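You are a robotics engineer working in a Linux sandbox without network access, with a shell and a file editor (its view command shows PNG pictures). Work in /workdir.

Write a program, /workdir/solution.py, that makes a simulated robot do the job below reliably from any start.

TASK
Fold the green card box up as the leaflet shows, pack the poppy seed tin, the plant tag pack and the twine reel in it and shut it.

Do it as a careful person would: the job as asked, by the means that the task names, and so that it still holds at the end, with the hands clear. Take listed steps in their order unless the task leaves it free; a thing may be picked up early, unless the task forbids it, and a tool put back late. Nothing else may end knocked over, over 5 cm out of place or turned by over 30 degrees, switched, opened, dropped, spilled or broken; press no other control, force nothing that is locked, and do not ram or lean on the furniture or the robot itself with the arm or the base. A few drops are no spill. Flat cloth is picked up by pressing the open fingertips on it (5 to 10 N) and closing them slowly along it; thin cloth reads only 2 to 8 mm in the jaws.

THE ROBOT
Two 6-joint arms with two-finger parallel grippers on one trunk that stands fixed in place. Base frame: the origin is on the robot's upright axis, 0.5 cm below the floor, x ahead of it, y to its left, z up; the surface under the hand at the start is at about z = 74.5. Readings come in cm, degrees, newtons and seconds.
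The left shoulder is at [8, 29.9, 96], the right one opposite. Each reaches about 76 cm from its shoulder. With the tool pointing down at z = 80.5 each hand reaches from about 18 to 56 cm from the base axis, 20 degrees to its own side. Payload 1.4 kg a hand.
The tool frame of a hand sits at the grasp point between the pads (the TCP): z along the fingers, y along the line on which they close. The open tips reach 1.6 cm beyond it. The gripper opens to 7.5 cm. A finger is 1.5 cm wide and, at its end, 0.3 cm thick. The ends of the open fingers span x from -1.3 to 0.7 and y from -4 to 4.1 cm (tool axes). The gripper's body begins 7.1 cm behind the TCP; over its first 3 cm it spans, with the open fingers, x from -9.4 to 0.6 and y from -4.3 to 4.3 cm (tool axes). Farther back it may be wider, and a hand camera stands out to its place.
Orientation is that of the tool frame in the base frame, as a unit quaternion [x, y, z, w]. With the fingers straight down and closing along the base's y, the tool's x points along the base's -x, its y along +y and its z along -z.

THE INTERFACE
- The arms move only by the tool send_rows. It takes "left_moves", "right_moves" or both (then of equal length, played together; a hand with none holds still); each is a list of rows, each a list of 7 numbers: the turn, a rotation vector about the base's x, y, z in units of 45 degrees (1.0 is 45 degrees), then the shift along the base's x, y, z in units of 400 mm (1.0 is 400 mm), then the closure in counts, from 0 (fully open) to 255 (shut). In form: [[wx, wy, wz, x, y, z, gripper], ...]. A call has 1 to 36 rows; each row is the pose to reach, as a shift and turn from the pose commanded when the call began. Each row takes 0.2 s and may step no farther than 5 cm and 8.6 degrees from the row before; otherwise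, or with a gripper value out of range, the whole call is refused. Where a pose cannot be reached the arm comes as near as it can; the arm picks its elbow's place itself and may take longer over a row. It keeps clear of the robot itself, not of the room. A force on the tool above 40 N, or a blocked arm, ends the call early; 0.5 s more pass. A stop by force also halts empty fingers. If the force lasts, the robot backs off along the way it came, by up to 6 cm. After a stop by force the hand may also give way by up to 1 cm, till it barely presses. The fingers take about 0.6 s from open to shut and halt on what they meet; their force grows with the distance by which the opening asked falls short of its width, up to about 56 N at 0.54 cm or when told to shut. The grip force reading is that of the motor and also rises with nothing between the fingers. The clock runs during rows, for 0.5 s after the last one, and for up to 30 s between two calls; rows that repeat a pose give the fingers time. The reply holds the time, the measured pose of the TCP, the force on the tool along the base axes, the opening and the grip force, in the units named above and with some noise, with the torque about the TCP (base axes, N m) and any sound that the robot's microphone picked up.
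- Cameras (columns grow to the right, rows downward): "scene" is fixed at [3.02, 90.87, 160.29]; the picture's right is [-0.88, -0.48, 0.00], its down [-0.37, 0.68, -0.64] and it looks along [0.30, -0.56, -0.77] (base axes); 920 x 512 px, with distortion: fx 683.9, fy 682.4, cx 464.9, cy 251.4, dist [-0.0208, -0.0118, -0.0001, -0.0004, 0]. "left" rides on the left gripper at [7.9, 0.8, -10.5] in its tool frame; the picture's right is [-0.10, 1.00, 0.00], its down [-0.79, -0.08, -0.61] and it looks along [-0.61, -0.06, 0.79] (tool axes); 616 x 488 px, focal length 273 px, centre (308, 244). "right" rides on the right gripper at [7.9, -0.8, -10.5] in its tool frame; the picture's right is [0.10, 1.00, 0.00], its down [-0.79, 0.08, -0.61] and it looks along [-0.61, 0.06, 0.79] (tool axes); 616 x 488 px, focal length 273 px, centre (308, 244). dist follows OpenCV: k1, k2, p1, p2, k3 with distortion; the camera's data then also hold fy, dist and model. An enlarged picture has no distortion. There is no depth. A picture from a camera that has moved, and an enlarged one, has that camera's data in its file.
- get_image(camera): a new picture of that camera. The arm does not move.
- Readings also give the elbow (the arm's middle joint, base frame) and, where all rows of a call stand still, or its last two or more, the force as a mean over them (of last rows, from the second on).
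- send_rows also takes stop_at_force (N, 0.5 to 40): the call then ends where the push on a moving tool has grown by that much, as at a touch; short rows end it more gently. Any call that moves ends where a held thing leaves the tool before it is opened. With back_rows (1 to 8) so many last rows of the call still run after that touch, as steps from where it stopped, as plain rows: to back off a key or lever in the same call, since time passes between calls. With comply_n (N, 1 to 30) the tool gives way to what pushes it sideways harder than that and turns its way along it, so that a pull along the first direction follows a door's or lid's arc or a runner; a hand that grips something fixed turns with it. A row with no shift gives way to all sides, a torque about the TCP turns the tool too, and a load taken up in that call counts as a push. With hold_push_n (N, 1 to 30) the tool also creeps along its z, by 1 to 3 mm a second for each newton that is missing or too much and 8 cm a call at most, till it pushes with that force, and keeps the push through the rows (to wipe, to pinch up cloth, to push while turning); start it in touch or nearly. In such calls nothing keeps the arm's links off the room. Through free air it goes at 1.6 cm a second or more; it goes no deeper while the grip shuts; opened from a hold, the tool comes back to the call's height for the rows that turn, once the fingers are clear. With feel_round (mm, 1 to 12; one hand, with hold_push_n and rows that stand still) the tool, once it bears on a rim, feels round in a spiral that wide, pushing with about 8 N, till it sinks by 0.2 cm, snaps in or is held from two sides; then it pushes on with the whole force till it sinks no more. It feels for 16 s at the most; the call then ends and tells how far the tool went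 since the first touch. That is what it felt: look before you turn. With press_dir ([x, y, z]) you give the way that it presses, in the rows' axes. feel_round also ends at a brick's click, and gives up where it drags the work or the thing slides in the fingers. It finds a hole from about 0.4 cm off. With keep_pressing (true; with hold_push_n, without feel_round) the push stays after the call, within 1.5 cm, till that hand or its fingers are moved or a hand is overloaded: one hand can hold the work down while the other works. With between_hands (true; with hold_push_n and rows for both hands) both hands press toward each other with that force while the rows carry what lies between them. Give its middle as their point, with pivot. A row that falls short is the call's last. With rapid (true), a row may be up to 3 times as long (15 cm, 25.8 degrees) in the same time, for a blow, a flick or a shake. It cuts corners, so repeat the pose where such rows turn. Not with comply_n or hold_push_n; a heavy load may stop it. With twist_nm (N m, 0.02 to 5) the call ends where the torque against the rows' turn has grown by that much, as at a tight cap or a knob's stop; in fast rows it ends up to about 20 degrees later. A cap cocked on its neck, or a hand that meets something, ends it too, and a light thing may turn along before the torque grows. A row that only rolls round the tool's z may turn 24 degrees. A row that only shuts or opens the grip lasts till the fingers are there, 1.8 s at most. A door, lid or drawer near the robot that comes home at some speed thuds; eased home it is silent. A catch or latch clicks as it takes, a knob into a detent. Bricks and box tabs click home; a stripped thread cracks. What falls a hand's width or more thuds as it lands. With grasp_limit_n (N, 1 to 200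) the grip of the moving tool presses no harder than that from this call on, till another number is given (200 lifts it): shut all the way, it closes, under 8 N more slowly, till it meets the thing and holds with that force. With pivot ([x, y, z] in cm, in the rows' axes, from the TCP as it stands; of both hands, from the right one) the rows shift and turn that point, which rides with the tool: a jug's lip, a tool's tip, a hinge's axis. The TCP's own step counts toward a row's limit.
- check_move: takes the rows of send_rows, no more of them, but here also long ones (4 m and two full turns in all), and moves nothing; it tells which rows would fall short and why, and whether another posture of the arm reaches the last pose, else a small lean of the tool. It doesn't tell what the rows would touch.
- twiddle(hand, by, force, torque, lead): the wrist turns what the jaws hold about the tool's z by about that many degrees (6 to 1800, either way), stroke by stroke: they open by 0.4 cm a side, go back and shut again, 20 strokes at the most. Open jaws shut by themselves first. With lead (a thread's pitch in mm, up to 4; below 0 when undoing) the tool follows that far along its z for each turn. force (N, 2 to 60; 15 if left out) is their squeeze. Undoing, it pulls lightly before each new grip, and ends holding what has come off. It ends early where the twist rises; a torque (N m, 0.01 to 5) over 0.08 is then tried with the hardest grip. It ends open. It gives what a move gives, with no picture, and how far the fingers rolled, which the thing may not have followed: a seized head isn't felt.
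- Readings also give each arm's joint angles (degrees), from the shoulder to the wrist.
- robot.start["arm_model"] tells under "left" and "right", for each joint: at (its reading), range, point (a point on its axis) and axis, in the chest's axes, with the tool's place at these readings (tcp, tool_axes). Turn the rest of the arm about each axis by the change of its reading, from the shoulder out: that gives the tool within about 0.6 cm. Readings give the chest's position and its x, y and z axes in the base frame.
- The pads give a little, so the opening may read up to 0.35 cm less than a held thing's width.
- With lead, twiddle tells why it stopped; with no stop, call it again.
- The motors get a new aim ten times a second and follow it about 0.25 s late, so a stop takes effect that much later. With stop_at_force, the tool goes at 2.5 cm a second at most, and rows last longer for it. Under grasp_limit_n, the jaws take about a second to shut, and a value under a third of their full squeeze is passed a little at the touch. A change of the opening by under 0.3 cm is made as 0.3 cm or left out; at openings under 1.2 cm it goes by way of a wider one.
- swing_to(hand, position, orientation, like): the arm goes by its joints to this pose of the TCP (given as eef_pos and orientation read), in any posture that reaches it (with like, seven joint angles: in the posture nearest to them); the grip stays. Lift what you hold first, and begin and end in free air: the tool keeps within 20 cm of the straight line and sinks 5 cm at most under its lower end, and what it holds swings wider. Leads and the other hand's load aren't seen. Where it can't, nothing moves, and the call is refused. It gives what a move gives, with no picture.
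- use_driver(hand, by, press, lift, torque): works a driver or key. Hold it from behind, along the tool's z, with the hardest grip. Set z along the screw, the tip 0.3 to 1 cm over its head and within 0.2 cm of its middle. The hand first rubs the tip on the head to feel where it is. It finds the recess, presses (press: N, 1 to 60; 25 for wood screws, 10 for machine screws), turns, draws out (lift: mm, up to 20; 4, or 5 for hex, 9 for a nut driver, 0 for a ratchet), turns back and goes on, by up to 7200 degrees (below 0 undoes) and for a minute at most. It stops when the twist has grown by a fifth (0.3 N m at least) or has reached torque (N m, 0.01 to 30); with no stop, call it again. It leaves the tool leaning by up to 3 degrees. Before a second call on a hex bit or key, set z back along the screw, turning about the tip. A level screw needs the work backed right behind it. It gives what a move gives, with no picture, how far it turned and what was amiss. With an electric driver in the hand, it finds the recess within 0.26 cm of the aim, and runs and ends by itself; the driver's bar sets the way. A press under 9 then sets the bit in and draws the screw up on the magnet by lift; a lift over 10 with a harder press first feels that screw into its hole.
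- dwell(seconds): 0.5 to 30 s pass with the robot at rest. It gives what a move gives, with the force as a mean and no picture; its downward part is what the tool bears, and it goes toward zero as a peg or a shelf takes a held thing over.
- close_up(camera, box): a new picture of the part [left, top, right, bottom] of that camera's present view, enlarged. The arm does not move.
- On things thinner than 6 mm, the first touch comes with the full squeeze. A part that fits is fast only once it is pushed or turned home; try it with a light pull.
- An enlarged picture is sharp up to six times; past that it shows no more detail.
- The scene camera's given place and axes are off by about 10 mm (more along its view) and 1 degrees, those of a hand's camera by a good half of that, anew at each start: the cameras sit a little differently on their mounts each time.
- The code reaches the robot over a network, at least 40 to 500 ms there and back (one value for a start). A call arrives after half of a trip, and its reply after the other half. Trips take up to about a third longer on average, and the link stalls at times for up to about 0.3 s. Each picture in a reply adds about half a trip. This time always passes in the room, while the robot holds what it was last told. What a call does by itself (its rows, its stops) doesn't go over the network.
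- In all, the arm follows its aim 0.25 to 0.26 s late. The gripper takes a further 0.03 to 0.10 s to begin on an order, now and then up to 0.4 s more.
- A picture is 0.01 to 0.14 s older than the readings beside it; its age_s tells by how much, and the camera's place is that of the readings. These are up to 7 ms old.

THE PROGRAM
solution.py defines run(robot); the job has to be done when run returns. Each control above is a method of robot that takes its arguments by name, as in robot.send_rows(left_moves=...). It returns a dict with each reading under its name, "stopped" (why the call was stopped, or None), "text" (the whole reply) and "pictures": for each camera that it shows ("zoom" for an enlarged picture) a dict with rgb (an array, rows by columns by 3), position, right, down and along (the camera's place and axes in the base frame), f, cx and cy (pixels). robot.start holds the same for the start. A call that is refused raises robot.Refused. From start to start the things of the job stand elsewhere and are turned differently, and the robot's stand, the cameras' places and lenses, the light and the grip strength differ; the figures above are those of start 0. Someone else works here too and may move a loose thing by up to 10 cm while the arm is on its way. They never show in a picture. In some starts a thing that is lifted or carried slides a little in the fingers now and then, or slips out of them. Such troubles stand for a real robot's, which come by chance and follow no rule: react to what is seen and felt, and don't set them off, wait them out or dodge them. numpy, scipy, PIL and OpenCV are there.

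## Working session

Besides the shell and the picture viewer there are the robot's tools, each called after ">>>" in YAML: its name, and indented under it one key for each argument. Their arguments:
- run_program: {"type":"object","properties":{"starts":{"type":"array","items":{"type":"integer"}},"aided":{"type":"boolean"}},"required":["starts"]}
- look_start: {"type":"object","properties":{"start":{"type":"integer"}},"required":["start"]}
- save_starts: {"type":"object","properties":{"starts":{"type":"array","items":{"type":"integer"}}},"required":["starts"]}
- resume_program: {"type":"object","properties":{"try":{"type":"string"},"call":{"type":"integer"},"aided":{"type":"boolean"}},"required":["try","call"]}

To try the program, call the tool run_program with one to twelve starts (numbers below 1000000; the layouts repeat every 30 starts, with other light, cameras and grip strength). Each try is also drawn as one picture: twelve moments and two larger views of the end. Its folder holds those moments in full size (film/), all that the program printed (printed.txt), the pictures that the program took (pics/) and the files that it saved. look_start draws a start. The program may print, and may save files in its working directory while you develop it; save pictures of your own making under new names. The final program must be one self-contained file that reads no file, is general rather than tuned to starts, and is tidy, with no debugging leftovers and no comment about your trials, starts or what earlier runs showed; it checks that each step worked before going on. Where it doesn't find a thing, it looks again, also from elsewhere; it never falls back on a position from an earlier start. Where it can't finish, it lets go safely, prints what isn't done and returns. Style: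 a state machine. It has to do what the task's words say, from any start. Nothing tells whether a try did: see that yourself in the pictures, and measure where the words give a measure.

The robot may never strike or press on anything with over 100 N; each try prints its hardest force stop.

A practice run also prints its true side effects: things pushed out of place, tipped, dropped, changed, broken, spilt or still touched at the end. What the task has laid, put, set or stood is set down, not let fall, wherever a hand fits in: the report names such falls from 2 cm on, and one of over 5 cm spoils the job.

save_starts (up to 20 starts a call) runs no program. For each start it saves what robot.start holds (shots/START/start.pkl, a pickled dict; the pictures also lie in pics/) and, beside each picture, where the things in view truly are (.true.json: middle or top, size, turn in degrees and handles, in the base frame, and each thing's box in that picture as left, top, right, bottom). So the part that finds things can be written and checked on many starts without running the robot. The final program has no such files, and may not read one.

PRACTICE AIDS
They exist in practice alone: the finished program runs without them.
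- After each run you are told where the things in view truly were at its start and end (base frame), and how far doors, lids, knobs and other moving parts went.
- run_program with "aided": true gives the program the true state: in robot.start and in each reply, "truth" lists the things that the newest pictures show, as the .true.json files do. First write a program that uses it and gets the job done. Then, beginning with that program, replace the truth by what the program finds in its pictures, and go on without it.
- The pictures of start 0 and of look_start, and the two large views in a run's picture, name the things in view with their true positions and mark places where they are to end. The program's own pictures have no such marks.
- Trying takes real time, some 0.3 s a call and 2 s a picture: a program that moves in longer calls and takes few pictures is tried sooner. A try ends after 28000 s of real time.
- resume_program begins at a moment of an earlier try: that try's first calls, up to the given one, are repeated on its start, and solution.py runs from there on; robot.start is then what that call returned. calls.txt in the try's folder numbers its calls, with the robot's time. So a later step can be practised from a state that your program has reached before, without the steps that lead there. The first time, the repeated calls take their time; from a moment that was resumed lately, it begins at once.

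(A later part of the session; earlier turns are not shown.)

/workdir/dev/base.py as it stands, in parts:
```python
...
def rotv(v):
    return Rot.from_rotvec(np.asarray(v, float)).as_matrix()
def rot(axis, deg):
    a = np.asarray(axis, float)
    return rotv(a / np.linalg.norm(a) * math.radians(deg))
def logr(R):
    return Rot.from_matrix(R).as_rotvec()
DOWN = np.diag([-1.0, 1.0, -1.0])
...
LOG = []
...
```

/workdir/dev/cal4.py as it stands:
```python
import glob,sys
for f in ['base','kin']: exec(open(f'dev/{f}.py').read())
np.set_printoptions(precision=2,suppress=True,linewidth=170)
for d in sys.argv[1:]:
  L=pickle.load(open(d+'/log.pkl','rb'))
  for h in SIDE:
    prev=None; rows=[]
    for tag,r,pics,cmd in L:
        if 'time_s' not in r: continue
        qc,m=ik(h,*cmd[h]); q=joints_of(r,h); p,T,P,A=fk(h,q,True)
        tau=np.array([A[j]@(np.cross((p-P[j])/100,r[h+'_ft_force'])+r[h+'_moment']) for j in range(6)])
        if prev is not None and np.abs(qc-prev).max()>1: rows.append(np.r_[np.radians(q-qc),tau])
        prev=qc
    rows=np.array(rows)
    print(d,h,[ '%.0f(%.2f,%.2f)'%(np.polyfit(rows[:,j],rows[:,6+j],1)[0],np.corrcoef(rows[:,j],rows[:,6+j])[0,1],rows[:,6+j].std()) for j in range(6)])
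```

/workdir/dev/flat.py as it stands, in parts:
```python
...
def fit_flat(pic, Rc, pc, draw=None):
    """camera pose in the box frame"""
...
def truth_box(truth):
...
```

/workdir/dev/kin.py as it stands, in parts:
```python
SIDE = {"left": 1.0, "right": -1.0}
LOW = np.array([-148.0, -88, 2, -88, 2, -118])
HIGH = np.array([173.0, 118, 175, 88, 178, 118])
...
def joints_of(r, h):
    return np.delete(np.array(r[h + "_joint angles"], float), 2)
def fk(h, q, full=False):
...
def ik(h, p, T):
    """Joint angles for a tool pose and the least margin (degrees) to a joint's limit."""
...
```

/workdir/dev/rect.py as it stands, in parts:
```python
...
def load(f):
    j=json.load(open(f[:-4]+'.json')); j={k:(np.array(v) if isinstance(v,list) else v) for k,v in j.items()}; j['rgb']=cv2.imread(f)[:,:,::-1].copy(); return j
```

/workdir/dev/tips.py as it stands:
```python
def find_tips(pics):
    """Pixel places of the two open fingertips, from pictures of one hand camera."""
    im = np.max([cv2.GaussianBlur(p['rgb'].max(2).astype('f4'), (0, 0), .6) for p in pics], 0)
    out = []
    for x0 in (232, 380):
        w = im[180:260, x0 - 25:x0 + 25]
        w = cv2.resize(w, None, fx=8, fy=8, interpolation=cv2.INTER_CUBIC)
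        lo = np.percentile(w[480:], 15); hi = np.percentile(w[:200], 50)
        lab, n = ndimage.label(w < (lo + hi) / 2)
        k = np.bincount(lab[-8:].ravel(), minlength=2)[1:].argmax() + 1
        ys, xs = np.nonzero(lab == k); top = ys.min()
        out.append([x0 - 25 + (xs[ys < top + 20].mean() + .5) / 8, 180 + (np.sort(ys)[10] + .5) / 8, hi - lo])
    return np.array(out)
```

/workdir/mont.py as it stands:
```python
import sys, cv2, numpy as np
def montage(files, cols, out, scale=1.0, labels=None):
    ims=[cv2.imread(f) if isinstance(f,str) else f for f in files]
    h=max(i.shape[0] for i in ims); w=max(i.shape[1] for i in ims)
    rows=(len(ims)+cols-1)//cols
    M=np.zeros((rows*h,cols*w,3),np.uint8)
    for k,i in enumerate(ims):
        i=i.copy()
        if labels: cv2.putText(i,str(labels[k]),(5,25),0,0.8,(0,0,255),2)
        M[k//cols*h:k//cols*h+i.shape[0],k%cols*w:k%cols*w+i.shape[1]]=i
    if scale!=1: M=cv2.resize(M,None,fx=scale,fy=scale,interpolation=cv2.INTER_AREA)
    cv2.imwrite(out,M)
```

```bash
cd /workdir; sed -i 's|tau=np.array(.*|tau=np.array([A[j]@(np.cross((P[3]-P[j])/100,r[h+"_ft_force"])) for j in range(3)]+[0.1,0.1,0.1])+1e-4*np.random.randn(6)|' dev/cal4.py; python3 dev/cal4.py runs/007_start18 runs/007_start10
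cat > dev/arm.py <<'E'
from scipy.optimize import least_squares
TIP = np.array([0.15, 0.0, 1.55])
LAG = np.array([0.2, 1.2, 0.8, 0.7, 0.65, 0.85])
STIFF = np.array([80.0, 80, 80, 10, 10, 10])
CAM_R = {h: Rot.from_matrix(np.array([[-0.0974 * s, 0.9952, 0], [-0.787, -0.0768 * s, -0.6122], [-0.6093, -0.0597 * s, 0.7907]]).T).as_matrix() for h, s in SIDE.items()}
CAM_P = {h: np.array([7.9, 0.785 * s, -10.39]) for h, s in SIDE.items()}
TIP_MARKS = np.array([[0.68, -3.85, 1.52], [0.68, 3.85, 1.52]])
class Unreachable(Exception): pass

class Arm:
    def __init__(s, bot, h):
        s.b = bot; s.h = h; s.off = np.zeros(6); s.mount = np.zeros(6)
        s.cmd = s.read_pose(); s.way = np.zeros(6); s.aim = s.q(); s.force = np.zeros(3)
        s.gap = bot.last[h + "_opening"]; s.bias = np.zeros(6)
    def read_pose(s):
        r = s.b.last
        return np.array(r[s.h + "_eef_pos"], float), Rot.from_quat(r[s.h + "_orientation"]).as_matrix()
    def q(s):
        return joints_of(s.b.last, s.h)
    def tip(s, q=None):
        p, T = fk(s.h, (s.q() if q is None else q) + s.off)
        return p + T @ TIP, T
    def target(s):
        return s.tip(s.aim)
    def camera(s, q=None, off=None, mount=None):
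        off = s.off if off is None else off; m = s.mount if mount is None else mount
        p, T = fk(s.h, (s.q() if q is None else q) + off)
        return T @ rotv(np.radians(m[:3])) @ CAM_R[s.h], p + T @ (CAM_P[s.h] + m[3:])
    def solve(s, p, T):
        q, m = ik(s.h, p - T @ TIP, T)
        if q is None: return None, m
        q = q - s.off
        return q, min(m, np.min(q - LOW), np.min(HIGH - q))
    def plan(s, ways, step=3.0, turn=7.0):
        """ways: dicts with p, R, gap, force, n"""
        p, R = s.target(); g = s.gap; F = s.force; out = []
        for w in ways:
            p1 = np.array(w.get('p', p), float); R1 = w.get('R', R); g1 = w.get('gap', g); F1 = np.array(w.get('force', F), float)
            rv = logr(R1 @ R.T)
            n = max(w.get('n', 1), math.ceil(np.linalg.norm(p1 - p) / w.get('step', step)), math.ceil(math.degrees(np.linalg.norm(rv)) / turn))
            for t in np.arange(1, n + 1) / n:
                q, m = s.solve(p + (p1 - p) * t, rotv(rv * t) @ R)
                if m < 2: raise Unreachable(s.h, p + (p1 - p) * t, q, m)
                out.append((q, g + (g1 - g) * t, F + (F1 - F) * t))
            p, R, g, F = p1, R1, g1, F1
        return out
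    def row(s, q, gap, F, comp):
        s.way = np.clip(s.way + (q - s.aim) / 0.15, -1, 1); s.aim = q; s.gap = gap; s.force = F
        p, T, P, A = fk(s.h, q, True)
        tau = (A * np.cross(p + T @ TIP - P, F)).sum(1) / 100
        s.qc = q + comp * LAG * s.way + np.degrees(tau / STIFF) + s.bias
        return fk(s.h, np.clip(s.qc, LOW + .5, HIGH - .5)), float(np.clip(255 * (1 - gap / 7.5), 0, 255))

class Bot:
    def __init__(s, robot):
        s.r = robot; s.last = robot.start
        s.arm = {h: Arm(s, h) for h in SIDE}; s.L = s.arm['left']; s.R = s.arm['right']
        s.keep(robot.start, 'start'); s.truth = {}; s.note(robot.start)
    def note(s, r):
        for t in r.get('truth', []): s.truth[t['name'].replace('green card box ', '')] = t
    def keep(s, r, tag):
        LOG.append((tag, {k: v for k, v in r.items() if k != 'pictures'}, {c: {a: b for a, b in p.items() if a != 'rgb'} for c, p in (r.get('pictures') or {}).items()},
                    {h: dict(cmd=a.cmd, aim=a.aim, off=a.off, mount=a.mount, qc=getattr(a, 'qc', None), way=a.way) for h, a in s.arm.items()}))
    def play(s, plans, comp=1.0, hold=0, tag='', **kw):
        n = max(len(p) for p in plans.values()) + hold
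        for i0 in range(0, n, 36):
            moves = {}
            for h, pl in plans.items():
                a = s.arm[h]; p0, R0 = a.cmd; rows = []
                for i in range(i0, min(n, i0 + 36)):
                    (p, R), g = a.row(*pl[min(i, len(pl) - 1)], comp)
                    rows.append([float(x) for x in (*(logr(R @ R0.T) / (math.pi / 4)), *((p - p0) / 40), g)])
                a.cmd = (p, R); moves[h + '_moves'] = rows
            s.last = s.r.send_rows(**moves, **kw); s.note(s.last); s.keep(s.last, tag)
            if s.last['stopped']:
                print('STOPPED', s.last['stopped'])
                for h in plans: a = s.arm[h]; a.cmd = a.read_pose(); a.aim = a.q()
                break
            extra = [l for l in s.last['text'].split('\n') if not l.startswith(('time_s', 'left', 'right', 'chest'))]
            if extra: print('TEXT', extra)
    def move(s, a, *ways, step=2.5, turn=5.5, **kw):
        s.play({a.h: a.plan(ways, step, turn)}, **kw)
    def settle(s, a, n=2):
        for i in range(n):
            e = a.aim - a.q()
            if np.linalg.norm(a.tip()[0] - a.target()[0]) < 0.1: break
            big = np.abs(e) > 0.12; same = np.sign(e) == np.sign(a.way)
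            a.bias = a.bias + np.where(big & same, e, 0); a.way = np.where(big, np.sign(e), a.way)
            a.bias = np.where(big & ~same, 0, a.bias)
            s.move(a, {}, hold=1)
        a.bias = np.zeros(6)
    def show(s, a, tag='', box=None):
        p, R = a.tip(); pt, Rt = a.target(); r = s.last; h = a.h
        Rb, pb = box or (np.eye(3), np.zeros(3))
        print(tag, h[0], 'p', (Rb.T @ (p - pb)).round(2), 'err', (Rb.T @ (p - pt)).round(2), 'dq', (a.q() - a.qc).round(1), 'F', r[h + '_ft_force'], 'op', r[h + '_opening'])
    def angles(s, *names):
        print('   ', {k: t['now'] for k, t in s.truth.items() if 'now' in t and (abs(t['now']) > .5)}, s.truth['green card box']['centre'], s.truth['green card box']['yaw'], s.truth['green card box']['tilt'])
    def pic(s, cam, tag=''):
        r = s.r.get_image(camera=cam); s.note(r); s.keep(r, tag); return r['pictures'][cam]
    def zoom(s, cam, box, tag=''):
        r = s.r.close_up(camera=cam, box=[int(x) for x in box]); s.note(r); s.keep(r, tag); return r['pictures']['zoom']

def calibrate_truth(b, a, Rb, pb, poses):
    obs = []; pics = []
    for p, R in poses:
        b.move(a, dict(p=p, R=R, gap=7.5), hold=1); pic = b.pic(a.h, 'cal'); Rc, pc = a.camera()
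        res = fit_flat(pic, Rb.T @ Rc, Rb.T @ (pc - pb)); pics.append(pic)
        obs.append((a.q(), Rb @ res[0], Rb @ res[1] + pb))
    tips = find_tips(pics)[:, :2]
    def res(x):
        out = [x[:6] / 1.2, x[6:9] / .5, x[9:12] / .6]
        for q, R2, p2 in obs:
            Rc, pc = a.camera(q, x[:6], x[6:12])
            out += [np.degrees(logr(R2 @ Rc.T)) / .3, (p2 + R2[:, 2] * 14 - pc - Rc[:, 2] * 14) / .15]
        d = (TIP_MARKS - CAM_P[a.h] - x[9:12]) @ (rotv(np.radians(x[6:9])) @ CAM_R[a.h])
        out.append(((d[:, :2] / d[:, 2:] * 272.7 + [308, 244]) - tips).ravel() / .5)
        return np.concatenate(out)
    s = least_squares(res, np.zeros(12)); a.off = s.x[:6]; a.mount = s.x[6:]
    print(a.h, 'cal', s.x.round(2), 'chi2', round(2 * s.cost, 1), len(s.fun))

def tool(yaw, lean=0.0, toward=0.0):
    """Tool down, its x axis (camera side) toward azimuth yaw, then leaning its top by lean toward azimuth toward."""
    return rot([-math.sin(math.radians(toward)), math.cos(math.radians(toward)), 0], lean) @ rot(Z, yaw - 180) @ DOWN
E
cat > dev/e2.py <<'E'
def main(b):
    np.set_printoptions(suppress=True, linewidth=200)
    Rb,pb=box=truth_box(b.r.start['truth']); yaw=math.degrees(math.atan2(Rb[1,0],Rb[0,0]))
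    W=lambda u,v,z: pb+Rb@[u,v,z]
    T=lambda y,l=0,t=0: Rb@tool(y,l,t)
    L,R=b.L,b.R
    b.move(R,dict(p=[28,-28,95],R=tool(200)))
    calibrate_truth(b,L,Rb,pb,[(W(-4,0,12),T(180)),(W(0,6,9),T(180,35,90)),(W(-3,0,11),T(110,15,150)),(W(0,2,10),T(220,15,180))])
    b.move(L,dict(p=W(-8,24,14),R=T(180,20,90)))
    calibrate_truth(b,R,Rb,pb,[(W(-4,-2,12),T(180,15,-110)),(W(0,-6,9),T(180,40,-90)),(W(-3,-3,11),T(250,15,-120)),(W(0,-2,10),T(220,25,-140))])
    b.move(R,dict(p=W(0,0,2),R=T(180,30,-90),gap=0),hold=2); b.show(R,'hover',box); b.settle(R); b.show(R,'settled',box)
    for z in (1,.6,.3,0,-.3):
        b.move(R,dict(p=W(0,0,z)),hold=1); b.show(R,'z %s'%z,box)
    b.move(R,dict(p=W(0,0,.15)),comp=0)
    for f in (4,8,12):
        b.move(R,dict(force=[0,0,-f],n=2),comp=0,hold=1); b.show(R,'f %s'%f,box)
    # lower finger of the left hand
    al=45; gap=3.0
    Rl=T(180,al,90); lo=lambda R_: R_[:,1]*gap/2*(1 if R_[2,1]<0 else -1)
    P=lambda u,v,z,R_=Rl: W(u,v,z)-lo(R_)
    b.move(L,dict(p=P(0,16,3),R=Rl,gap=gap)); b.settle(L); b.show(L,'hover',box)
    for z in (1,.4,0,-.3,-.6):
        b.move(L,dict(p=P(0,16,z)),hold=1); b.show(L,'z %s'%z,box)
    b.move(L,dict(p=P(0,16,-.3)),hold=1)
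    for v in (15,14.4,13.8,13.2):
        b.move(L,dict(p=P(0,v,-.3),n=2),hold=1); b.show(L,'v %s'%v,box); b.angles()
    b.pic('left')
    for v,z in ((13,.3),(12.8,.8),(12.5,1.3),(12,1.6)):
        b.move(L,dict(p=P(0,v,z),n=2),hold=1); b.show(L,'v %s z %s'%(v,z),box); b.angles()
    b.pic('left')
    for th in (45,60,75,90,105,120,135):
        t=math.radians(th); r=3.3
        b.move(L,dict(p=P(0,9.66+r*math.cos(t)+.15*math.sin(t),r*math.sin(t)-.15*math.cos(t)),n=3),hold=1); b.show(L,'th %s'%th,box); b.angles()
        if th in (60,90,120,135):
            if th==90: b.pic('left')
            t=math.radians(th-50)
            b.move(L,dict(p=P(0,9.66+r*math.cos(t)+.15*math.sin(t),max(1,r*math.sin(t))),n=4),hold=3); b.angles()
    b.move(L,dict(p=P(0,17,4)),hold=5); b.angles()
    b.last=b.r.dwell(seconds=20); b.note(b.last); b.angles()
    b.pic('left'); b.pic('right')
E
cat > mk.sh <<'E'
cd /workdir/dev; cat base.py kin.py model.py flat.py tips.py arm.py "$@" > ../solution.py; python3 -m py_compile ../solution.py
E
cat > dev/dry.py <<'E'
import sys,pickle,numpy as np
exec(open('solution.py').read())
st=int(sys.argv[1]); import json
S=pickle.load(open(f'shots/{st}/start.pkl','rb')); S['truth']=json.load(open(f'shots/{st}/pics/000_scene.true.json'))['things']
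class Fake:
    def __init__(s): s.start=S; s.st=dict(S); s.cmd={h:(np.array(S[h+'_eef_pos']),Rot.from_quat(S[h+'_orientation']).as_matrix()) for h in SIDE}; s.t=0; s.n=0
    def send_rows(s,**k):
        s.n+=1
        for h in SIDE:
            rows=k.get(h+'_moves')
            if not rows: continue
            assert len(rows)<=36
            p0,R0=s.cmd[h]; p,R=p0,R0
            for r in rows:
                p1=p0+40*np.array(r[3:6]); R1=rotv(np.array(r[:3])*np.pi/4)@R0
                assert np.linalg.norm(p1-p)<5 and np.degrees(np.linalg.norm(logr(R1@R.T)))<8.6,('step',np.linalg.norm(p1-p),np.degrees(np.linalg.norm(logr(R1@R.T))))
                p,R=p1,R1
            s.cmd[h]=(p,R); q,m=ik(h,p,R); s.st[h+'_joint angles']=np.insert(q,2,0); s.st[h+'_eef_pos']=p; s.st[h+'_orientation']=Rot.from_matrix(R).as_quat(); s.st[h+'_opening']=7.5*(1-r[6]/255)
            n=len(rows)
        s.t+=n*.2+.7
        return dict(s.st)
    def dwell(s,seconds): return dict(s.st)
    def get_image(s,camera): return dict(pictures={camera:S['pictures'][camera]})
    def close_up(s,camera,box): return dict(pictures={'zoom':S['pictures'][camera]})
def calibrate_truth(b,a,Rb,pb,poses):
    for p,R in poses: b.move(a,dict(p=p,R=R,gap=7.5))
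import io,contextlib
f=Fake()
with contextlib.redirect_stdout(io.StringIO()): main(Bot(f))
print('ok',f.n,'calls',round(f.t),'s')
E
bash mk.sh e2.py; python3 dev/dry.py 18
```

```text
runs/007_start18 left ['32(0.54,0.26)', '25(0.89,0.58)', '21(0.81,0.35)', '-0(-0.08,0.00)', '0(0.04,0.00)', '-0(-0.28,0.00)']
runs/007_start18 right ['37(0.78,0.26)', '23(0.93,0.66)', '11(0.75,0.33)', '0(0.06,0.00)', '-0(-0.38,0.00)', '0(0.22,0.00)']
runs/007_start10 left ['18(0.45,0.20)', '26(0.95,0.56)', '20(0.90,0.39)', '-0(-0.16,0.00)', '0(0.25,0.00)', '0(0.20,0.00)']
runs/007_start10 right ['13(0.30,0.23)', '26(0.93,0.65)', '19(0.93,0.29)', '-0(-0.03,0.00)', '-0(-0.42,0.00)', '-0(-0.19,0.00)']
ok 51 calls 86 s
```

>>> run_program:
  starts: [18]
  aided: true

```text
start 18: the program ran to its end; ended at 107 s after 65 calls; force stops 0; side effects: swap box is still touched; picture: runs/008_start18/film.png
truly, at the start (base frame, cm): green card box middle [41.2, 8.8, 75.0], turned -92.0 degrees; poppy seed tin middle [31.7, -19.6, 76.2], turned -86.0 degrees; green card box inside top [41.4, 8.8, 75.2], turned -92.0 degrees; plant tag pack middle [39.7, -19.0, 76.3], turned -82.0 degrees; twine reel middle [47.7, -18.4, 76.3], turned -86.0 degrees; green card box inner wall middle [26.8, 9.3, 75.0], turned to 0.0 degrees (shut 90.0, open 0.0); green card box wall top middle [29.5, 9.2, 75.0], turned to -0.0 degrees (shut 90.0, open 0.0); green card box front wall middle [32.2, 9.1, 75.0], turned to -0.0 degrees (shut 90.0, open 0.0); goods tray middle [39.7, -19.0, 75.5], turned -86.0 degrees; green card box right front ear middle [31.6, -2.9, 75.0], turned to -0.0 degrees (shut 90.0, open 0.0); green card box right side middle [40.8, -3.2, 75.0], turned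 to 0.0 degrees (shut 90.0, open 0.0); green card box left front ear middle [32.3, 21.1, 75.0], turned to -0.0 degrees (shut 90.0, open 0.0); green card box left side middle [41.6, 20.8, 75.0], turned to 0.0 degrees (shut 90.0, open 0.0); green card box back wall middle [50.2, 8.5, 75.0], turned to -0.0 degrees (shut 90.0, open 0.0); green card box right back ear middle [49.8, -3.5, 75.0], turned to 0.0 degrees (shut 90.0, open 0.0); green card box left back ear middle [50.5, 20.5, 75.0], turned to 0.0 degrees (shut 90.0, open 0.0)
truly, at the end (base frame, cm): green card box middle [41.2, 8.8, 75.0], turned -92.0 degrees; poppy seed tin middle [31.7, -19.6, 76.2], turned -86.0 degrees; green card box inside top [41.4, 8.8, 75.2], turned -92.0 degrees; plant tag pack middle [39.7, -19.0, 76.3], turned -82.0 degrees; twine reel middle [47.7, -18.4, 76.3], turned -86.0 degrees; green card box left side middle [41.6, 20.9, 75.0], turned to 0.0 degrees (shut 90.0, open 0.0); green card box back wall middle [50.2, 8.5, 75.0], turned to 0.0 degrees (shut 90.0, open 0.0); green card box front wall middle [32.2, 9.2, 75.0], turned to -0.0 degrees (shut 90.0, open 0.0); green card box right side middle [40.8, -3.2, 75.0], turned to 0.0 degrees (shut 90.0, open 0.0); green card box left back ear middle [50.5, 20.5, 75.1], turned to 0.0 degrees (shut 90.0, open 0.0); green card box wall top middle [29.5, 9.2, 75.0], turned to -0.0 degrees (shut 90.0, open 0.0); green card box left front ear middle [32.3, 21.2, 75.1], turned to 0.0 degrees (shut 90.0, open 0.0); green card box right back ear middle [49.7, -3.4, 75.0], turned to 0.0 degrees (shut 90.0, open 0.0); green card box inner wall middle [26.8, 9.3, 75.0], turned to 0.0 degrees (shut 90.0, open 0.0); green card box right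 front ear middle [31.5, -2.8, 75.1], turned to -0.0 degrees (shut 90.0, open 0.0); green card box lid middle [58.7, 8.3, 75.0], turned to -0.0 degrees (shut 90.0, open 0.0)
truly, parts that move: green card box inner wall turns from 90 (shut) to 0 (open) degrees: 0 at the start, 0 to 0 on the way, 0 at the end; green card box wall top turns from 90 (shut) to 0 (open) degrees: -0 at the start, -0 to -0 on the way, -0 at the end; green card box front wall turns from 90 (shut) to 0 (open) degrees: -0 at the start, -0 to -0 on the way, -0 at the end; green card box right front ear turns from 90 (shut) to 0 (open) degrees: -0 at the start, -0 to -0 on the way, -0 at the end; green card box right side turns from 90 (shut) to 0 (open) degrees: 0 at the start, 0 to 0 on the way, 0 at the end; green card box left front ear turns from 90 (shut) to 0 (open) degrees: -0 at the start, -0 to -0 on the way, 0 at the end; green card box left side turns from 90 (shut) to 0 (open) degrees: 0 at the start, 0 to 0 on the way, 0 at the end; green card box back wall turns from 90 (shut) to 0 (open) degrees: -0 at the start, -0 to -0 on the way, 0 at the end
.4  0.   1.9 -0.6  0. ] F [-3.2, 0.7, 7.4] op 2.97
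v 15 l p [-0.12 14.55  1.19] err [-0.12  0.61  0.43] dq [-1.2  0.7 -0.8  1.9  0.7 -0.4] F [2.7, 2.9, 1.6] op 2.97
    {} [41.2, 8.9, 75.0] -92.0 0
v 14.4 l p [ 0.1  14.02  1.21] err [0.1  0.68 0.45] dq [-1.1  0.7 -1.3  2.   1.2 -0.6] F [2.5, 5.0, 2.9] op 3.01
    {} [41.2, 8.9, 75.0] -92.0 0
v 13.8 l p [ 0.27 13.44  1.22] err [0.27 0.7  0.46] dq [-1.1  0.8 -1.5  1.8  1.1 -0.6] F [3.1, 2.3, -0.3] op 3.01
    {} [41.2, 8.9, 75.0] -92.0 0
v 13.2 l p [ 0.38 13.25  1.18] err [0.38 1.11 0.42] dq [-1.8  0.7 -1.3  1.6  1.1 -0.7] F [3.9, 6.1, 2.2] op 3.01
    {} [41.2, 8.9, 75.0] -92.0 0
v 13 z 0.3 l p [ 0.11 13.15  1.24] err [ 0.11  1.21 -0.12] dq [-1.7  1.1 -0.9 -0.3  1.9 -0.9] F [2.6, 6.5, -0.8] op 3.01
    {} [41.2, 8.9, 75.0] -92.0 0
v 12.8 z 0.8 l p [-0.04 13.18  1.29] err [-0.04  1.44 -0.57] dq [-1.7  1.4 -0.7 -0.7  2.6 -1.3] F [4.3, 6.1, -1.5] op 3.04
    {} [41.2, 8.9, 75.0] -92.0 0
v 12.5 z 1.3 l p [-0.36 11.42  2.05] err [-0.36 -0.02 -0.31] dq [-0.1  1.4 -0.4 -0.7  1.2 -0.4] F [2.9, 1.1, -1.8] op 3.01
    {} [41.2, 8.9, 75.0] -92.0 0
v 12 z 1.6 l p [-0.34 11.01  2.29] err [-0.34  0.07 -0.37] dq [-0.3  1.6 -0.4  0.6  1.  -0.7] F [4.2, 1.7, -2.8] op 3.01
    {} [41.2, 8.9, 75.0] -92.0 0
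th 45 l p [-0.21 11.07  3.18] err [-0.21  0.03 -0.11] dq [-0.   1.3  0.5 -0.5  0.8  0.4] F [1.9, 0.1, -1.6] op 3.01
    {} [41.2, 8.9, 75.0] -92.0 0
th 60 l p [-0.31 10.45  3.43] err [-0.31  0.07 -0.41] dq [-0.4  1.8 -0.5  0.6  0.7 -0.6] F [3.8, 1.4, -1.4] op 3.01
    {} [41.2, 8.9, 75.0] -92.0 0
    {} [41.2, 8.9, 75.0] -92.0 0
th 75 l p [-0.13  9.5   4.02] err [-0.13 -0.1  -0.19] dq [-0.1  1.5 -0.7  0.6  0.7 -0.5] F [2.6, 1.4, -1.3] op 3.01
    {} [41.2, 8.9, 75.0] -92.0 0
th 90 l p [-0.23  8.72  3.99] err [-0.23 -0.03 -0.37] dq [-0.2  1.7 -0.6  0.6  0.8 -0.4] F [3.9, 0.9, -2.0] op 3.01
    {} [41.2, 8.9, 75.0] -92.0 0
    {} [41.2, 8.9, 75.0] -92.0 0
th 105 l p [-0.14  7.73  4.07] err [-0.14 -0.16 -0.22] dq [ 0.   1.6 -0.8  0.6  0.7 -0.4] F [2.9, 1.4, -1.3] op 3.01
    {} [41.2, 8.9, 75.0] -92.0 0
th 120 l p [-0.07  7.09  3.77] err [-0.07  0.01 -0.22] dq [-0.2  0.5 -0.8  0.6  0.7 -0.6] F [1.4, 0.5, 0.4] op 3.01
    {} [41.2, 8.9, 75.0] -92.0 0
    {} [41.2, 8.9, 75.0] -92.0 0
th 135 l p [-0.44  6.16  3.22] err [-0.44 -0.21 -0.28] dq [ 0.1  1.3  0.1  0.1  0.5 -0.1] F [3.9, 0.8, -2.3] op 3.01
    {} [41.2, 8.9, 75.0] -92.0 0
    {} [41.2, 8.9, 75.0] -92.0 0
    {} [41.2, 8.8, 75.0] -92.0 0
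    {} [41.2, 8.8, 75.0] -92.0 0
```

```bash
cd /workdir; d=runs/008_start18; head -22 $d/printed.txt; cat > last.py <<'E'
import sys,glob
from mont import *
d=sys.argv[1] if '/' in sys.argv[1] else sorted(glob.glob('runs/'+sys.argv[1]+'*'))[-1]
f=sorted(glob.glob(d+'/pics/*.png'))
sel=eval('f['+sys.argv[2]+']') if ':' in sys.argv[2] else [f[int(i)] for i in sys.argv[2].split(',')]
montage(sel,int(sys.argv[3]) if len(sys.argv)>3 else 3,'m.png',float(sys.argv[4]) if len(sys.argv)>4 else 1,[x.split('/')[-1][:-4] for x in sel])
E
python3 last.py $d -5: 3 0.85
```

```text
left cal [ 0.35 -0.6   0.76 -0.33  0.85 -2.52  0.03 -0.27 -0.15  0.49 -0.34  0.02] chi2 25.1 40
right cal [-0.03 -0.28  0.81 -0.19  1.16  0.81  0.01 -0.29 -0.05 -0.18  0.43  0.86] chi2 21.3 40
hover r p [-0.08  0.05  1.91] err [-0.08  0.05 -0.09] dq [ 0.3 -1.1 -0.7  0.6  0.7 -0.5] F [-0.1, 0.1, 0.7] op 0.0
settled r p [0.1  0.   1.94] err [ 0.1   0.   -0.06] dq [ 0.3 -1.1  0.9 -1.   0.6 -0.4] F [-3.9, -2.4, 1.8] op 0.0
z 1 r p [-0.02  0.04  1.08] err [-0.02  0.04  0.08] dq [ 0.2 -1.3 -0.7  0.7  0.6 -0.1] F [0.1, 0.8, 0.7] op 0.0
z 0.6 r p [-0.09 -0.02  0.52] err [-0.09 -0.02 -0.08] dq [ 0.2 -1.2 -0.6  0.6  0.6 -0.1] F [-1.1, -0.4, 2.1] op 0.0
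z 0.3 r p [0.   0.06 0.47] err [0.   0.06 0.17] dq [ 0.2 -1.4 -0.6  0.6  0.6 -0.1] F [-1.4, -0.8, 1.5] op 0.0
z 0 r p [-0.02  0.07  0.4 ] err [-0.02  0.07  0.4 ] dq [ 0.2 -1.7 -0.7  0.9  0.5 -0.2] F [-0.2, -1.1, 3.2] op 0.0
z -0.3 r p [-0.01  0.19  0.37] err [-0.01  0.19  0.67] dq [ 0.2 -2.1 -0.4  0.7  0.2 -0.1] F [0.7, -1.0, 3.5] op 0.0
f 4 r p [0.06 0.11 0.39] err [0.06 0.11 0.24] dq [-0.  -1.8 -0.3 -1.6 -2.3  0.9] F [2.5, 2.3, 4.3] op 0.0
f 8 r p [0.07 0.06 0.27] err [0.07 0.06 0.12] dq [-0.  -3.2 -1.1 -2.7 -4.3  1.5] F [1.1, 1.3, 6.6] op 0.0
f 12 r p [0.01 0.   0.17] err [0.01 0.   0.02] dq [-0.  -4.5 -1.9 -3.7 -6.5  1.9] F [0.2, 1.3, 11.3] op 0.0
hover l p [-0.02 14.96  4.03] err [-0.02  0.02 -0.03] dq [-0.4  1.7  0.5 -0.3 -0.7  0.1] F [0.7, -0.1, -2.0] op 3.01
z 1 l p [-0.67 14.93  1.75] err [-0.67 -0.01 -0.31] dq [-0.3 -1.2  0.4  0.5 -0.6  0. ] F [0.0, -0.3, 0.5] op 3.01
z 0.4 l p [-0.49 14.96  1.26] err [-0.49  0.02 -0.2 ] dq [-0.3 -1.5  0.4  0.3 -0.6  0. ] F [-1.0, -0.7, 0.7] op 3.01
z 0 l p [-0.53 14.95  1.13] err [-0.53  0.01  0.07] dq [-0.3 -1.8  0.4  0.7 -0.6  0. ] F [-3.1, 0.2, 5.0] op 2.97
z -0.3 l p [-0.49 14.96  1.12] err [-0.49  0.02  0.36] dq [-0.3 -2.2  0.4  1.1 -0.6  0. ] F [-2.9, 1.1, 5.4] op 2.97
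z -0.6 l p [-0.49 14.96  1.09] err [-0.49  0.02  0.62] dq [-0.3 -2.4  0.   1.9 -0.6  0. ] F [-3.2, 0.7, 7.4] op 2.97
v 15 l p [-0.12 14.55  1.19] err [-0.12  0.61  0.43] dq [-1.2  0.7 -0.8  1.9  0.7 -0.4] F [2.7, 2.9, 1.6] op 2.97
    {} [41.2, 8.9, 75.0] -92.0 0
v 14.4 l p [ 0.1  14.02  1.21] err [0.1  0.68 0.45] dq [-1.1  0.7 -1.3  2.   1.2 -0.6] F [2.5, 5.0, 2.9] op 3.01
    {} [41.2, 8.9, 75.0] -92.0 0
```

View /workdir/m.png

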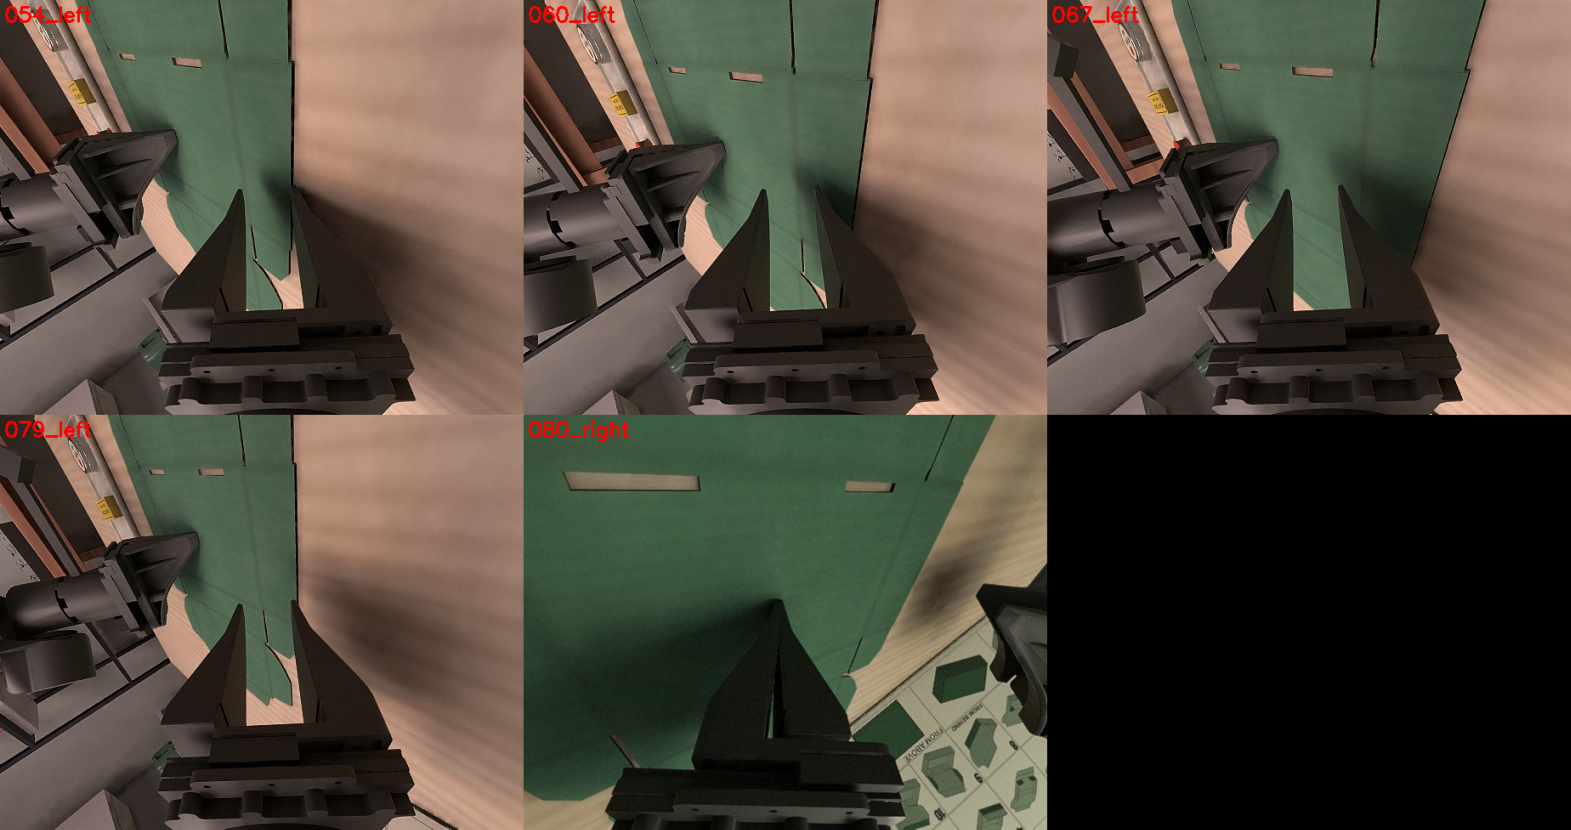

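```bash
cd /workdir; cat > dev/e2.py <<'E'
def main(b):
    np.set_printoptions(suppress=True, linewidth=200)
    Rb,pb=box=truth_box(b.r.start['truth'])
    W=lambda u,v,z: pb+Rb@[u,v,z]
    T=lambda y,l=0,t=0: Rb@tool(y,l,t)
    L,R=b.L,b.R
    b.move(R,dict(p=[28,-28,95],R=tool(200)))
    calibrate_truth(b,L,Rb,pb,[(W(-4,0,12),T(180)),(W(0,6,9),T(180,35,90)),(W(-3,0,11),T(110,15,150)),(W(0,2,10),T(220,15,180))])
    b.move(L,dict(p=W(-8,24,14),R=T(180,20,90)))
    calibrate_truth(b,R,Rb,pb,[(W(-4,-2,12),T(180,15,-110)),(W(0,-6,9),T(180,40,-90)),(W(-3,-3,11),T(250,15,-120)),(W(0,-2,10),T(220,25,-140))])
    b.move(R,dict(p=W(0,0,2),R=T(180,35,-90),gap=0),hold=1)
    b.move(R,dict(p=W(0,0,.3),n=2),dict(force=[0,0,-8],n=2))
    gap=3.0
    for al,f in ((15,4),(0,4),(15,8),(30,6),(0,8)):
        Rl=T(180,al,90); lo=lambda R_: R_[:,1]*gap/2*(1 if R_[2,1]<0 else -1)
        P=lambda u,v,z,R_=Rl: W(u,v,z)-lo(R_)
        bx=(Rb,pb-lo(Rl))
        b.move(L,dict(p=P(0,15.3,2),R=Rl,gap=gap,force=[0,0,0]),hold=1)
        b.move(L,dict(p=P(0,15.3,-.1),n=3),dict(force=[0,0,-2]),hold=1); b.show(L,'down',bx)
        b.move(L,dict(p=P(0,14.4,-.1),n=3),dict(force=Rb@[0,-f,-2],n=3),hold=1); b.show(L,'push',bx)
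        b.zoom('left',[280,170,420,280])
        for th in (3,8,15,25):
            t=math.radians(th)
            b.move(L,dict(p=P(0,9.66+4.73*math.cos(t),4.73*math.sin(t)-.1),force=Rb@[0,-f*math.cos(t),-f*math.sin(t)+.5],n=2),hold=1); b.show(L,'th %s'%th,bx); b.angles()
            if L.tip()[0][1]-L.target()[0][1]<-.7: break
        b.zoom('left',[280,170,420,280])
        if b.truth['left side']['now']>10: break
        b.move(L,dict(force=[0,0,0]),dict(p=P(0,14,3)))
    else: return
    Rl2=T(180,45,90)
    b.move(L,dict(R=Rl2,p=P(0,9.66+4.73*math.cos(t),4.73*math.sin(t)-.1,Rl2),force=Rb@[0,-2,0])); b.angles()
    Rl=Rl2; P=lambda u,v,z,R_=Rl: W(u,v,z)-lo(R_); bx=(Rb,pb-lo(Rl))
    for th in (45,60,75,90,105,120,135):
        t=math.radians(th); r=3.5
        b.move(L,dict(p=P(0,9.66+r*math.cos(t)+.15*math.sin(t),r*math.sin(t)-.15*math.cos(t)),force=[0,0,0],n=3),hold=1); b.show(L,'th %s'%th,bx); b.angles()
        if th in (60,90,120,135):
            if th==90: b.pic('left')
            t=math.radians(th-50)
            b.move(L,dict(p=P(0,9.66+r*math.cos(t)+.15*math.sin(t),max(1,r*math.sin(t))),n=4),hold=3); b.angles()
    b.move(L,dict(p=P(0,17,4)),hold=5); b.angles()
    b.last=b.r.dwell(seconds=20); b.note(b.last); b.angles()
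    b.pic('left'); b.pic('right')
E
bash mk.sh e2.py; python3 dev/dry.py 18
```

```text
ok 37 calls 73 s
```

>>> run_program:
  starts: [18]
  aided: true

```text
start 18: the program ran to its end; ended at 100 s after 55 calls; force stops 0; side effects: swap box is still touched; picture: runs/009_start18/film.png
truly, at the start (base frame, cm): green card box middle [41.2, 8.8, 75.0], turned -92.0 degrees; poppy seed tin middle [31.7, -19.6, 76.2], turned -86.0 degrees; green card box inside top [41.4, 8.8, 75.2], turned -92.0 degrees; plant tag pack middle [39.7, -19.0, 76.3], turned -82.0 degrees; twine reel middle [47.7, -18.4, 76.3], turned -86.0 degrees; green card box inner wall middle [26.8, 9.3, 75.0], turned to 0.0 degrees (shut 90.0, open 0.0); green card box wall top middle [29.5, 9.2, 75.0], turned to -0.0 degrees (shut 90.0, open 0.0); green card box front wall middle [32.2, 9.1, 75.0], turned to -0.0 degrees (shut 90.0, open 0.0); goods tray middle [39.7, -19.0, 75.5], turned -86.0 degrees; green card box right front ear middle [31.6, -2.9, 75.0], turned to -0.0 degrees (shut 90.0, open 0.0); green card box right side middle [40.8, -3.2, 75.0], turned to 0.0 degrees (shut 90.0, open 0.0); green card box left front ear middle [32.3, 21.1, 75.0], turned to -0.0 degrees (shut 90.0, open 0.0); green card box left side middle [41.6, 20.8, 75.0], turned to 0.0 degrees (shut 90.0, open 0.0); green card box back wall middle [50.2, 8.5, 75.0], turned to -0.0 degrees (shut 90.0, open 0.0); green card box right back ear middle [49.8, -3.5, 75.0], turned to 0.0 degrees (shut 90.0, open 0.0); green card box left back ear middle [50.5, 20.5, 75.0], turned to 0.0 degrees (shut 90.0, open 0.0)
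truly, at the end (base frame, cm): green card box middle [41.2, 8.8, 75.0], turned -92.0 degrees; poppy seed tin middle [31.7, -19.6, 76.2], turned -86.0 degrees; green card box inside top [41.4, 8.8, 75.2], turned -92.0 degrees; plant tag pack middle [39.7, -19.0, 76.3], turned -82.0 degrees; twine reel middle [47.7, -18.4, 76.3], turned -86.0 degrees; green card box left side middle [41.6, 20.8, 75.1], turned to 0.0 degrees (shut 90.0, open 0.0); green card box back wall middle [50.2, 8.5, 75.0], turned to 0.0 degrees (shut 90.0, open 0.0); green card box front wall middle [32.2, 9.1, 75.1], turned to 0.0 degrees (shut 90.0, open 0.0); green card box right side middle [40.8, -3.2, 75.1], turned to 0.0 degrees (shut 90.0, open 0.0); green card box left back ear middle [50.5, 20.5, 75.1], turned to 0.0 degrees (shut 90.0, open 0.0); green card box wall top middle [29.5, 9.2, 75.1], turned to -0.0 degrees (shut 90.0, open 0.0); green card box left front ear middle [32.3, 21.1, 75.1], turned to 0.0 degrees (shut 90.0, open 0.0); green card box right back ear middle [49.8, -3.5, 75.1], turned to 0.0 degrees (shut 90.0, open 0.0); green card box inner wall middle [26.8, 9.3, 75.1], turned to -0.0 degrees (shut 90.0, open 0.0); green card box right front ear middle [31.6, -2.9, 75.1], turned to 0.0 degrees (shut 90.0, open 0.0); green card box lid middle [58.7, 8.2, 75.0], turned to -0.0 degrees (shut 90.0, open 0.0)
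truly, parts that move: green card box inner wall turns from 90 (shut) to 0 (open) degrees: 0 at the start, 0 to 0 on the way, -0 at the end; green card box wall top turns from 90 (shut) to 0 (open) degrees: -0 at the start, -0 to -0 on the way, -0 at the end; green card box front wall turns from 90 (shut) to 0 (open) degrees: -0 at the start, -0 to -0 on the way, 0 at the end; green card box right front ear turns from 90 (shut) to 0 (open) degrees: -0 at the start, -0 to -0 on the way, 0 at the end; green card box right side turns from 90 (shut) to 0 (open) degrees: 0 at the start, 0 to 0 on the way, 0 at the end; green card box left front ear turns from 90 (shut) to 0 (open) degrees: -0 at the start, -0 to -0 on the way, 0 at the end; green card box left side turns from 90 (shut) to 0 (open) degrees: 0 at the start, 0 to 10.9 on the way, 0 at the end; green card box back wall turns from 90 (shut) to 0 (open) degrees: -0 at the start, -0 to -0 on the way, 0 at the end
0 0
th 8 l p [-0.35 14.16  0.17] err [-0.35 -0.19 -0.39] dq [-1.   1.7  1.  -0.6  3.2 -1.1] F [0.3, 3.0, -3.0] op 3.04
    {'left side': 0.9} [41.2, 8.8, 75.0] -92.0 0
th 15 l p [-0.29 12.82  1.11] err [-0.29 -1.41 -0.01] dq [-0.1  1.4  0.9 -0.5  1.1 -0.4] F [-0.5, 0.2, -1.5] op 3.01
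    {'left side': 1.1} [41.2, 8.8, 75.0] -92.0 0
down l p [-0.31 15.29 -0.13] err [-0.31 -0.01 -0.03] dq [-0.1 -1.9 -0.6  1.3 -0.6 -0.3] F [0.8, -0.4, 5.8] op 3.01
push l p [-0.29 14.51 -0.1 ] err [-0.29  0.11  0.  ] dq [-1.3 -1.6  0.7  1.6  3.6 -1.5] F [-4.4, 4.4, 3.2] op 2.97
th 3 l p [-0.24 14.5   0.07] err [-0.24  0.12 -0.08] dq [-1.3  1.4  1.1  0.   3.7 -1.5] F [0.6, 3.1, -2.4] op 2.97
    {'left side': 1.1} [41.2, 8.8, 75.0] -92.0 0
th 8 l p [-0.22 14.5   0.17] err [-0.22  0.16 -0.39] dq [-1.4  1.8  1.1 -0.4  3.6 -1.5] F [-0.3, 4.5, -3.2] op 2.97
    {'left side': 2.5} [41.2, 8.8, 75.0] -92.0 0
th 15 l p [-0.28 14.45  0.48] err [-0.28  0.22 -0.64] dq [-1.4  1.9  1.3 -0.6  3.5 -1.7] F [0.9, 4.1, -4.1] op 2.97
    {'left side': 6.4} [41.2, 8.8, 75.0] -92.0 0
th 25 l p [-0.35 14.38  0.85] err [-0.35  0.43 -1.05] dq [-1.5  2.3  1.3 -0.8  3.6 -1.8] F [1.7, 4.9, -4.0] op 2.97
    {'left side': 10.9} [41.2, 8.8, 75.0] -92.0 0
    {} [41.2, 8.8, 75.0] -92.0 0
th 45 l p [-0.11 12.26  2.1 ] err [-0.11  0.01 -0.27] dq [-0.5  2.1 -1.1  1.   0.1 -0.7] F [3.7, 1.6, -1.8] op 3.01
    {} [41.2, 8.8, 75.0] -92.0 0
th 60 l p [-0.22 11.57  2.73] err [-0.22  0.03 -0.23] dq [-0.5  1.7 -0.6  0.7  0.1 -0.8] F [3.6, 2.1, -2.3] op 3.01
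    {} [41.2, 8.8, 75.0] -92.0 0
    {} [41.2, 8.8, 75.0] -92.0 0
th 75 l p [-0.13 10.57  3.28] err [-0.13 -0.14 -0.06] dq [-0.1  1.4 -0.7  0.7  0.3 -0.6] F [2.3, 1.3, -1.2] op 3.01
    {} [41.2, 8.8, 75.0] -92.0 0
th 90 l p [-0.24  9.72  3.31] err [-0.24 -0.09 -0.19] dq [-0.2  1.5 -0.4  0.5  0.4 -0.4] F [4.5, 1.6, -0.7] op 3.01
    {} [41.2, 8.8, 75.0] -92.0 0
    {} [41.2, 8.8, 75.0] -92.0 0
th 105 l p [-0.31  8.74  3.21] err [-0.31 -0.16 -0.21] dq [-0.1  1.5 -0.4  0.5  0.3 -0.5] F [3.5, 1.5, -1.7] op 3.01
    {} [41.2, 8.8, 75.0] -92.0 0
th 120 l p [-0.15  7.97  2.93] err [-0.15 -0.07 -0.17] dq [-0.2  0.4 -0.5  0.4  0.3 -0.6] F [2.2, 1.1, 0.8] op 3.01
    {} [41.2, 8.8, 75.0] -92.0 0
    {} [41.2, 8.8, 75.0] -92.0 0
th 135 l p [-0.14  7.28  2.57] err [-0.14 -0.01 -0.01] dq [-0.3  1.5 -1.   1.2  0.2 -1. ] F [3.2, 1.2, -1.0] op 3.01
    {} [41.2, 8.8, 75.0] -92.0 0
    {} [41.2, 8.8, 75.0] -92.0 0
    {} [41.2, 8.8, 75.0] -92.0 0
    {} [41.2, 8.8, 75.0] -92.0 0
```

```bash
cd /workdir; d=runs/009_start18; head -22 $d/printed.txt | cut -c1-130;  python3 last.py $d -9:-3 3 0.85
```

```text
left cal [ 0.4  -0.54  0.73 -0.29  0.87 -2.46  0.06 -0.3  -0.14  0.5  -0.33  0.02] chi2 25.3 40
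right cal [-0.05 -0.29  0.8  -0.2   1.01  0.73  0.13 -0.33  0.03 -0.18  0.47  0.87] chi2 17.6 40
down l p [-0.39 15.11 -0.07] err [-0.39 -0.19  0.03] dq [ 0.2 -1.9 -0.6  1.4 -1.   0.1] F [-0.7, 0.6, 7.4] op 2.97
push l p [-0.37 14.78 -0.04] err [-0.37  0.38  0.06] dq [-1.6 -1.9 -0.6  2.1  3.1 -1.2] F [-2.4, 5.9, 7.8] op 3.04
th 3 l p [-0.36 14.16  0.09] err [-0.36 -0.22 -0.05] dq [-1.   1.3  0.2 -0.3  3.3 -1. ] F [1.2, 3.7, -1.1] op 3.04
    {} [41.2, 8.8, 75.0] -92.0 0
th 8 l p [-0.35 14.16  0.17] err [-0.35 -0.19 -0.39] dq [-1.   1.7  1.  -0.6  3.2 -1.1] F [0.3, 3.0, -3.0] op 3.04
    {'left side': 0.9} [41.2, 8.8, 75.0] -92.0 0
th 15 l p [-0.29 12.82  1.11] err [-0.29 -1.41 -0.01] dq [-0.1  1.4  0.9 -0.5  1.1 -0.4] F [-0.5, 0.2, -1.5] op 3.01
    {'left side': 1.1} [41.2, 8.8, 75.0] -92.0 0
down l p [-0.31 15.29 -0.13] err [-0.31 -0.01 -0.03] dq [-0.1 -1.9 -0.6  1.3 -0.6 -0.3] F [0.8, -0.4, 5.8] op 3.01
push l p [-0.29 14.51 -0.1 ] err [-0.29  0.11  0.  ] dq [-1.3 -1.6  0.7  1.6  3.6 -1.5] F [-4.4, 4.4, 3.2] op 2.97
th 3 l p [-0.24 14.5   0.07] err [-0.24  0.12 -0.08] dq [-1.3  1.4  1.1  0.   3.7 -1.5] F [0.6, 3.1, -2.4] op 2.97
    {'left side': 1.1} [41.2, 8.8, 75.0] -92.0 0
th 8 l p [-0.22 14.5   0.17] err [-0.22  0.16 -0.39] dq [-1.4  1.8  1.1 -0.4  3.6 -1.5] F [-0.3, 4.5, -3.2] op 2.97
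    {'left side': 2.5} [41.2, 8.8, 75.0] -92.0 0
th 15 l p [-0.28 14.45  0.48] err [-0.28  0.22 -0.64] dq [-1.4  1.9  1.3 -0.6  3.5 -1.7] F [0.9, 4.1, -4.1] op 2.97
    {'left side': 6.4} [41.2, 8.8, 75.0] -92.0 0
th 25 l p [-0.35 14.38  0.85] err [-0.35  0.43 -1.05] dq [-1.5  2.3  1.3 -0.8  3.6 -1.8] F [1.7, 4.9, -4.0] op 2.97
    {'left side': 10.9} [41.2, 8.8, 75.0] -92.0 0
    {} [41.2, 8.8, 75.0] -92.0 0
th 45 l p [-0.11 12.26  2.1 ] err [-0.11  0.01 -0.27] dq [-0.5  2.1 -1.1  1.   0.1 -0.7] F [3.7, 1.6, -1.8] op 3.01
```

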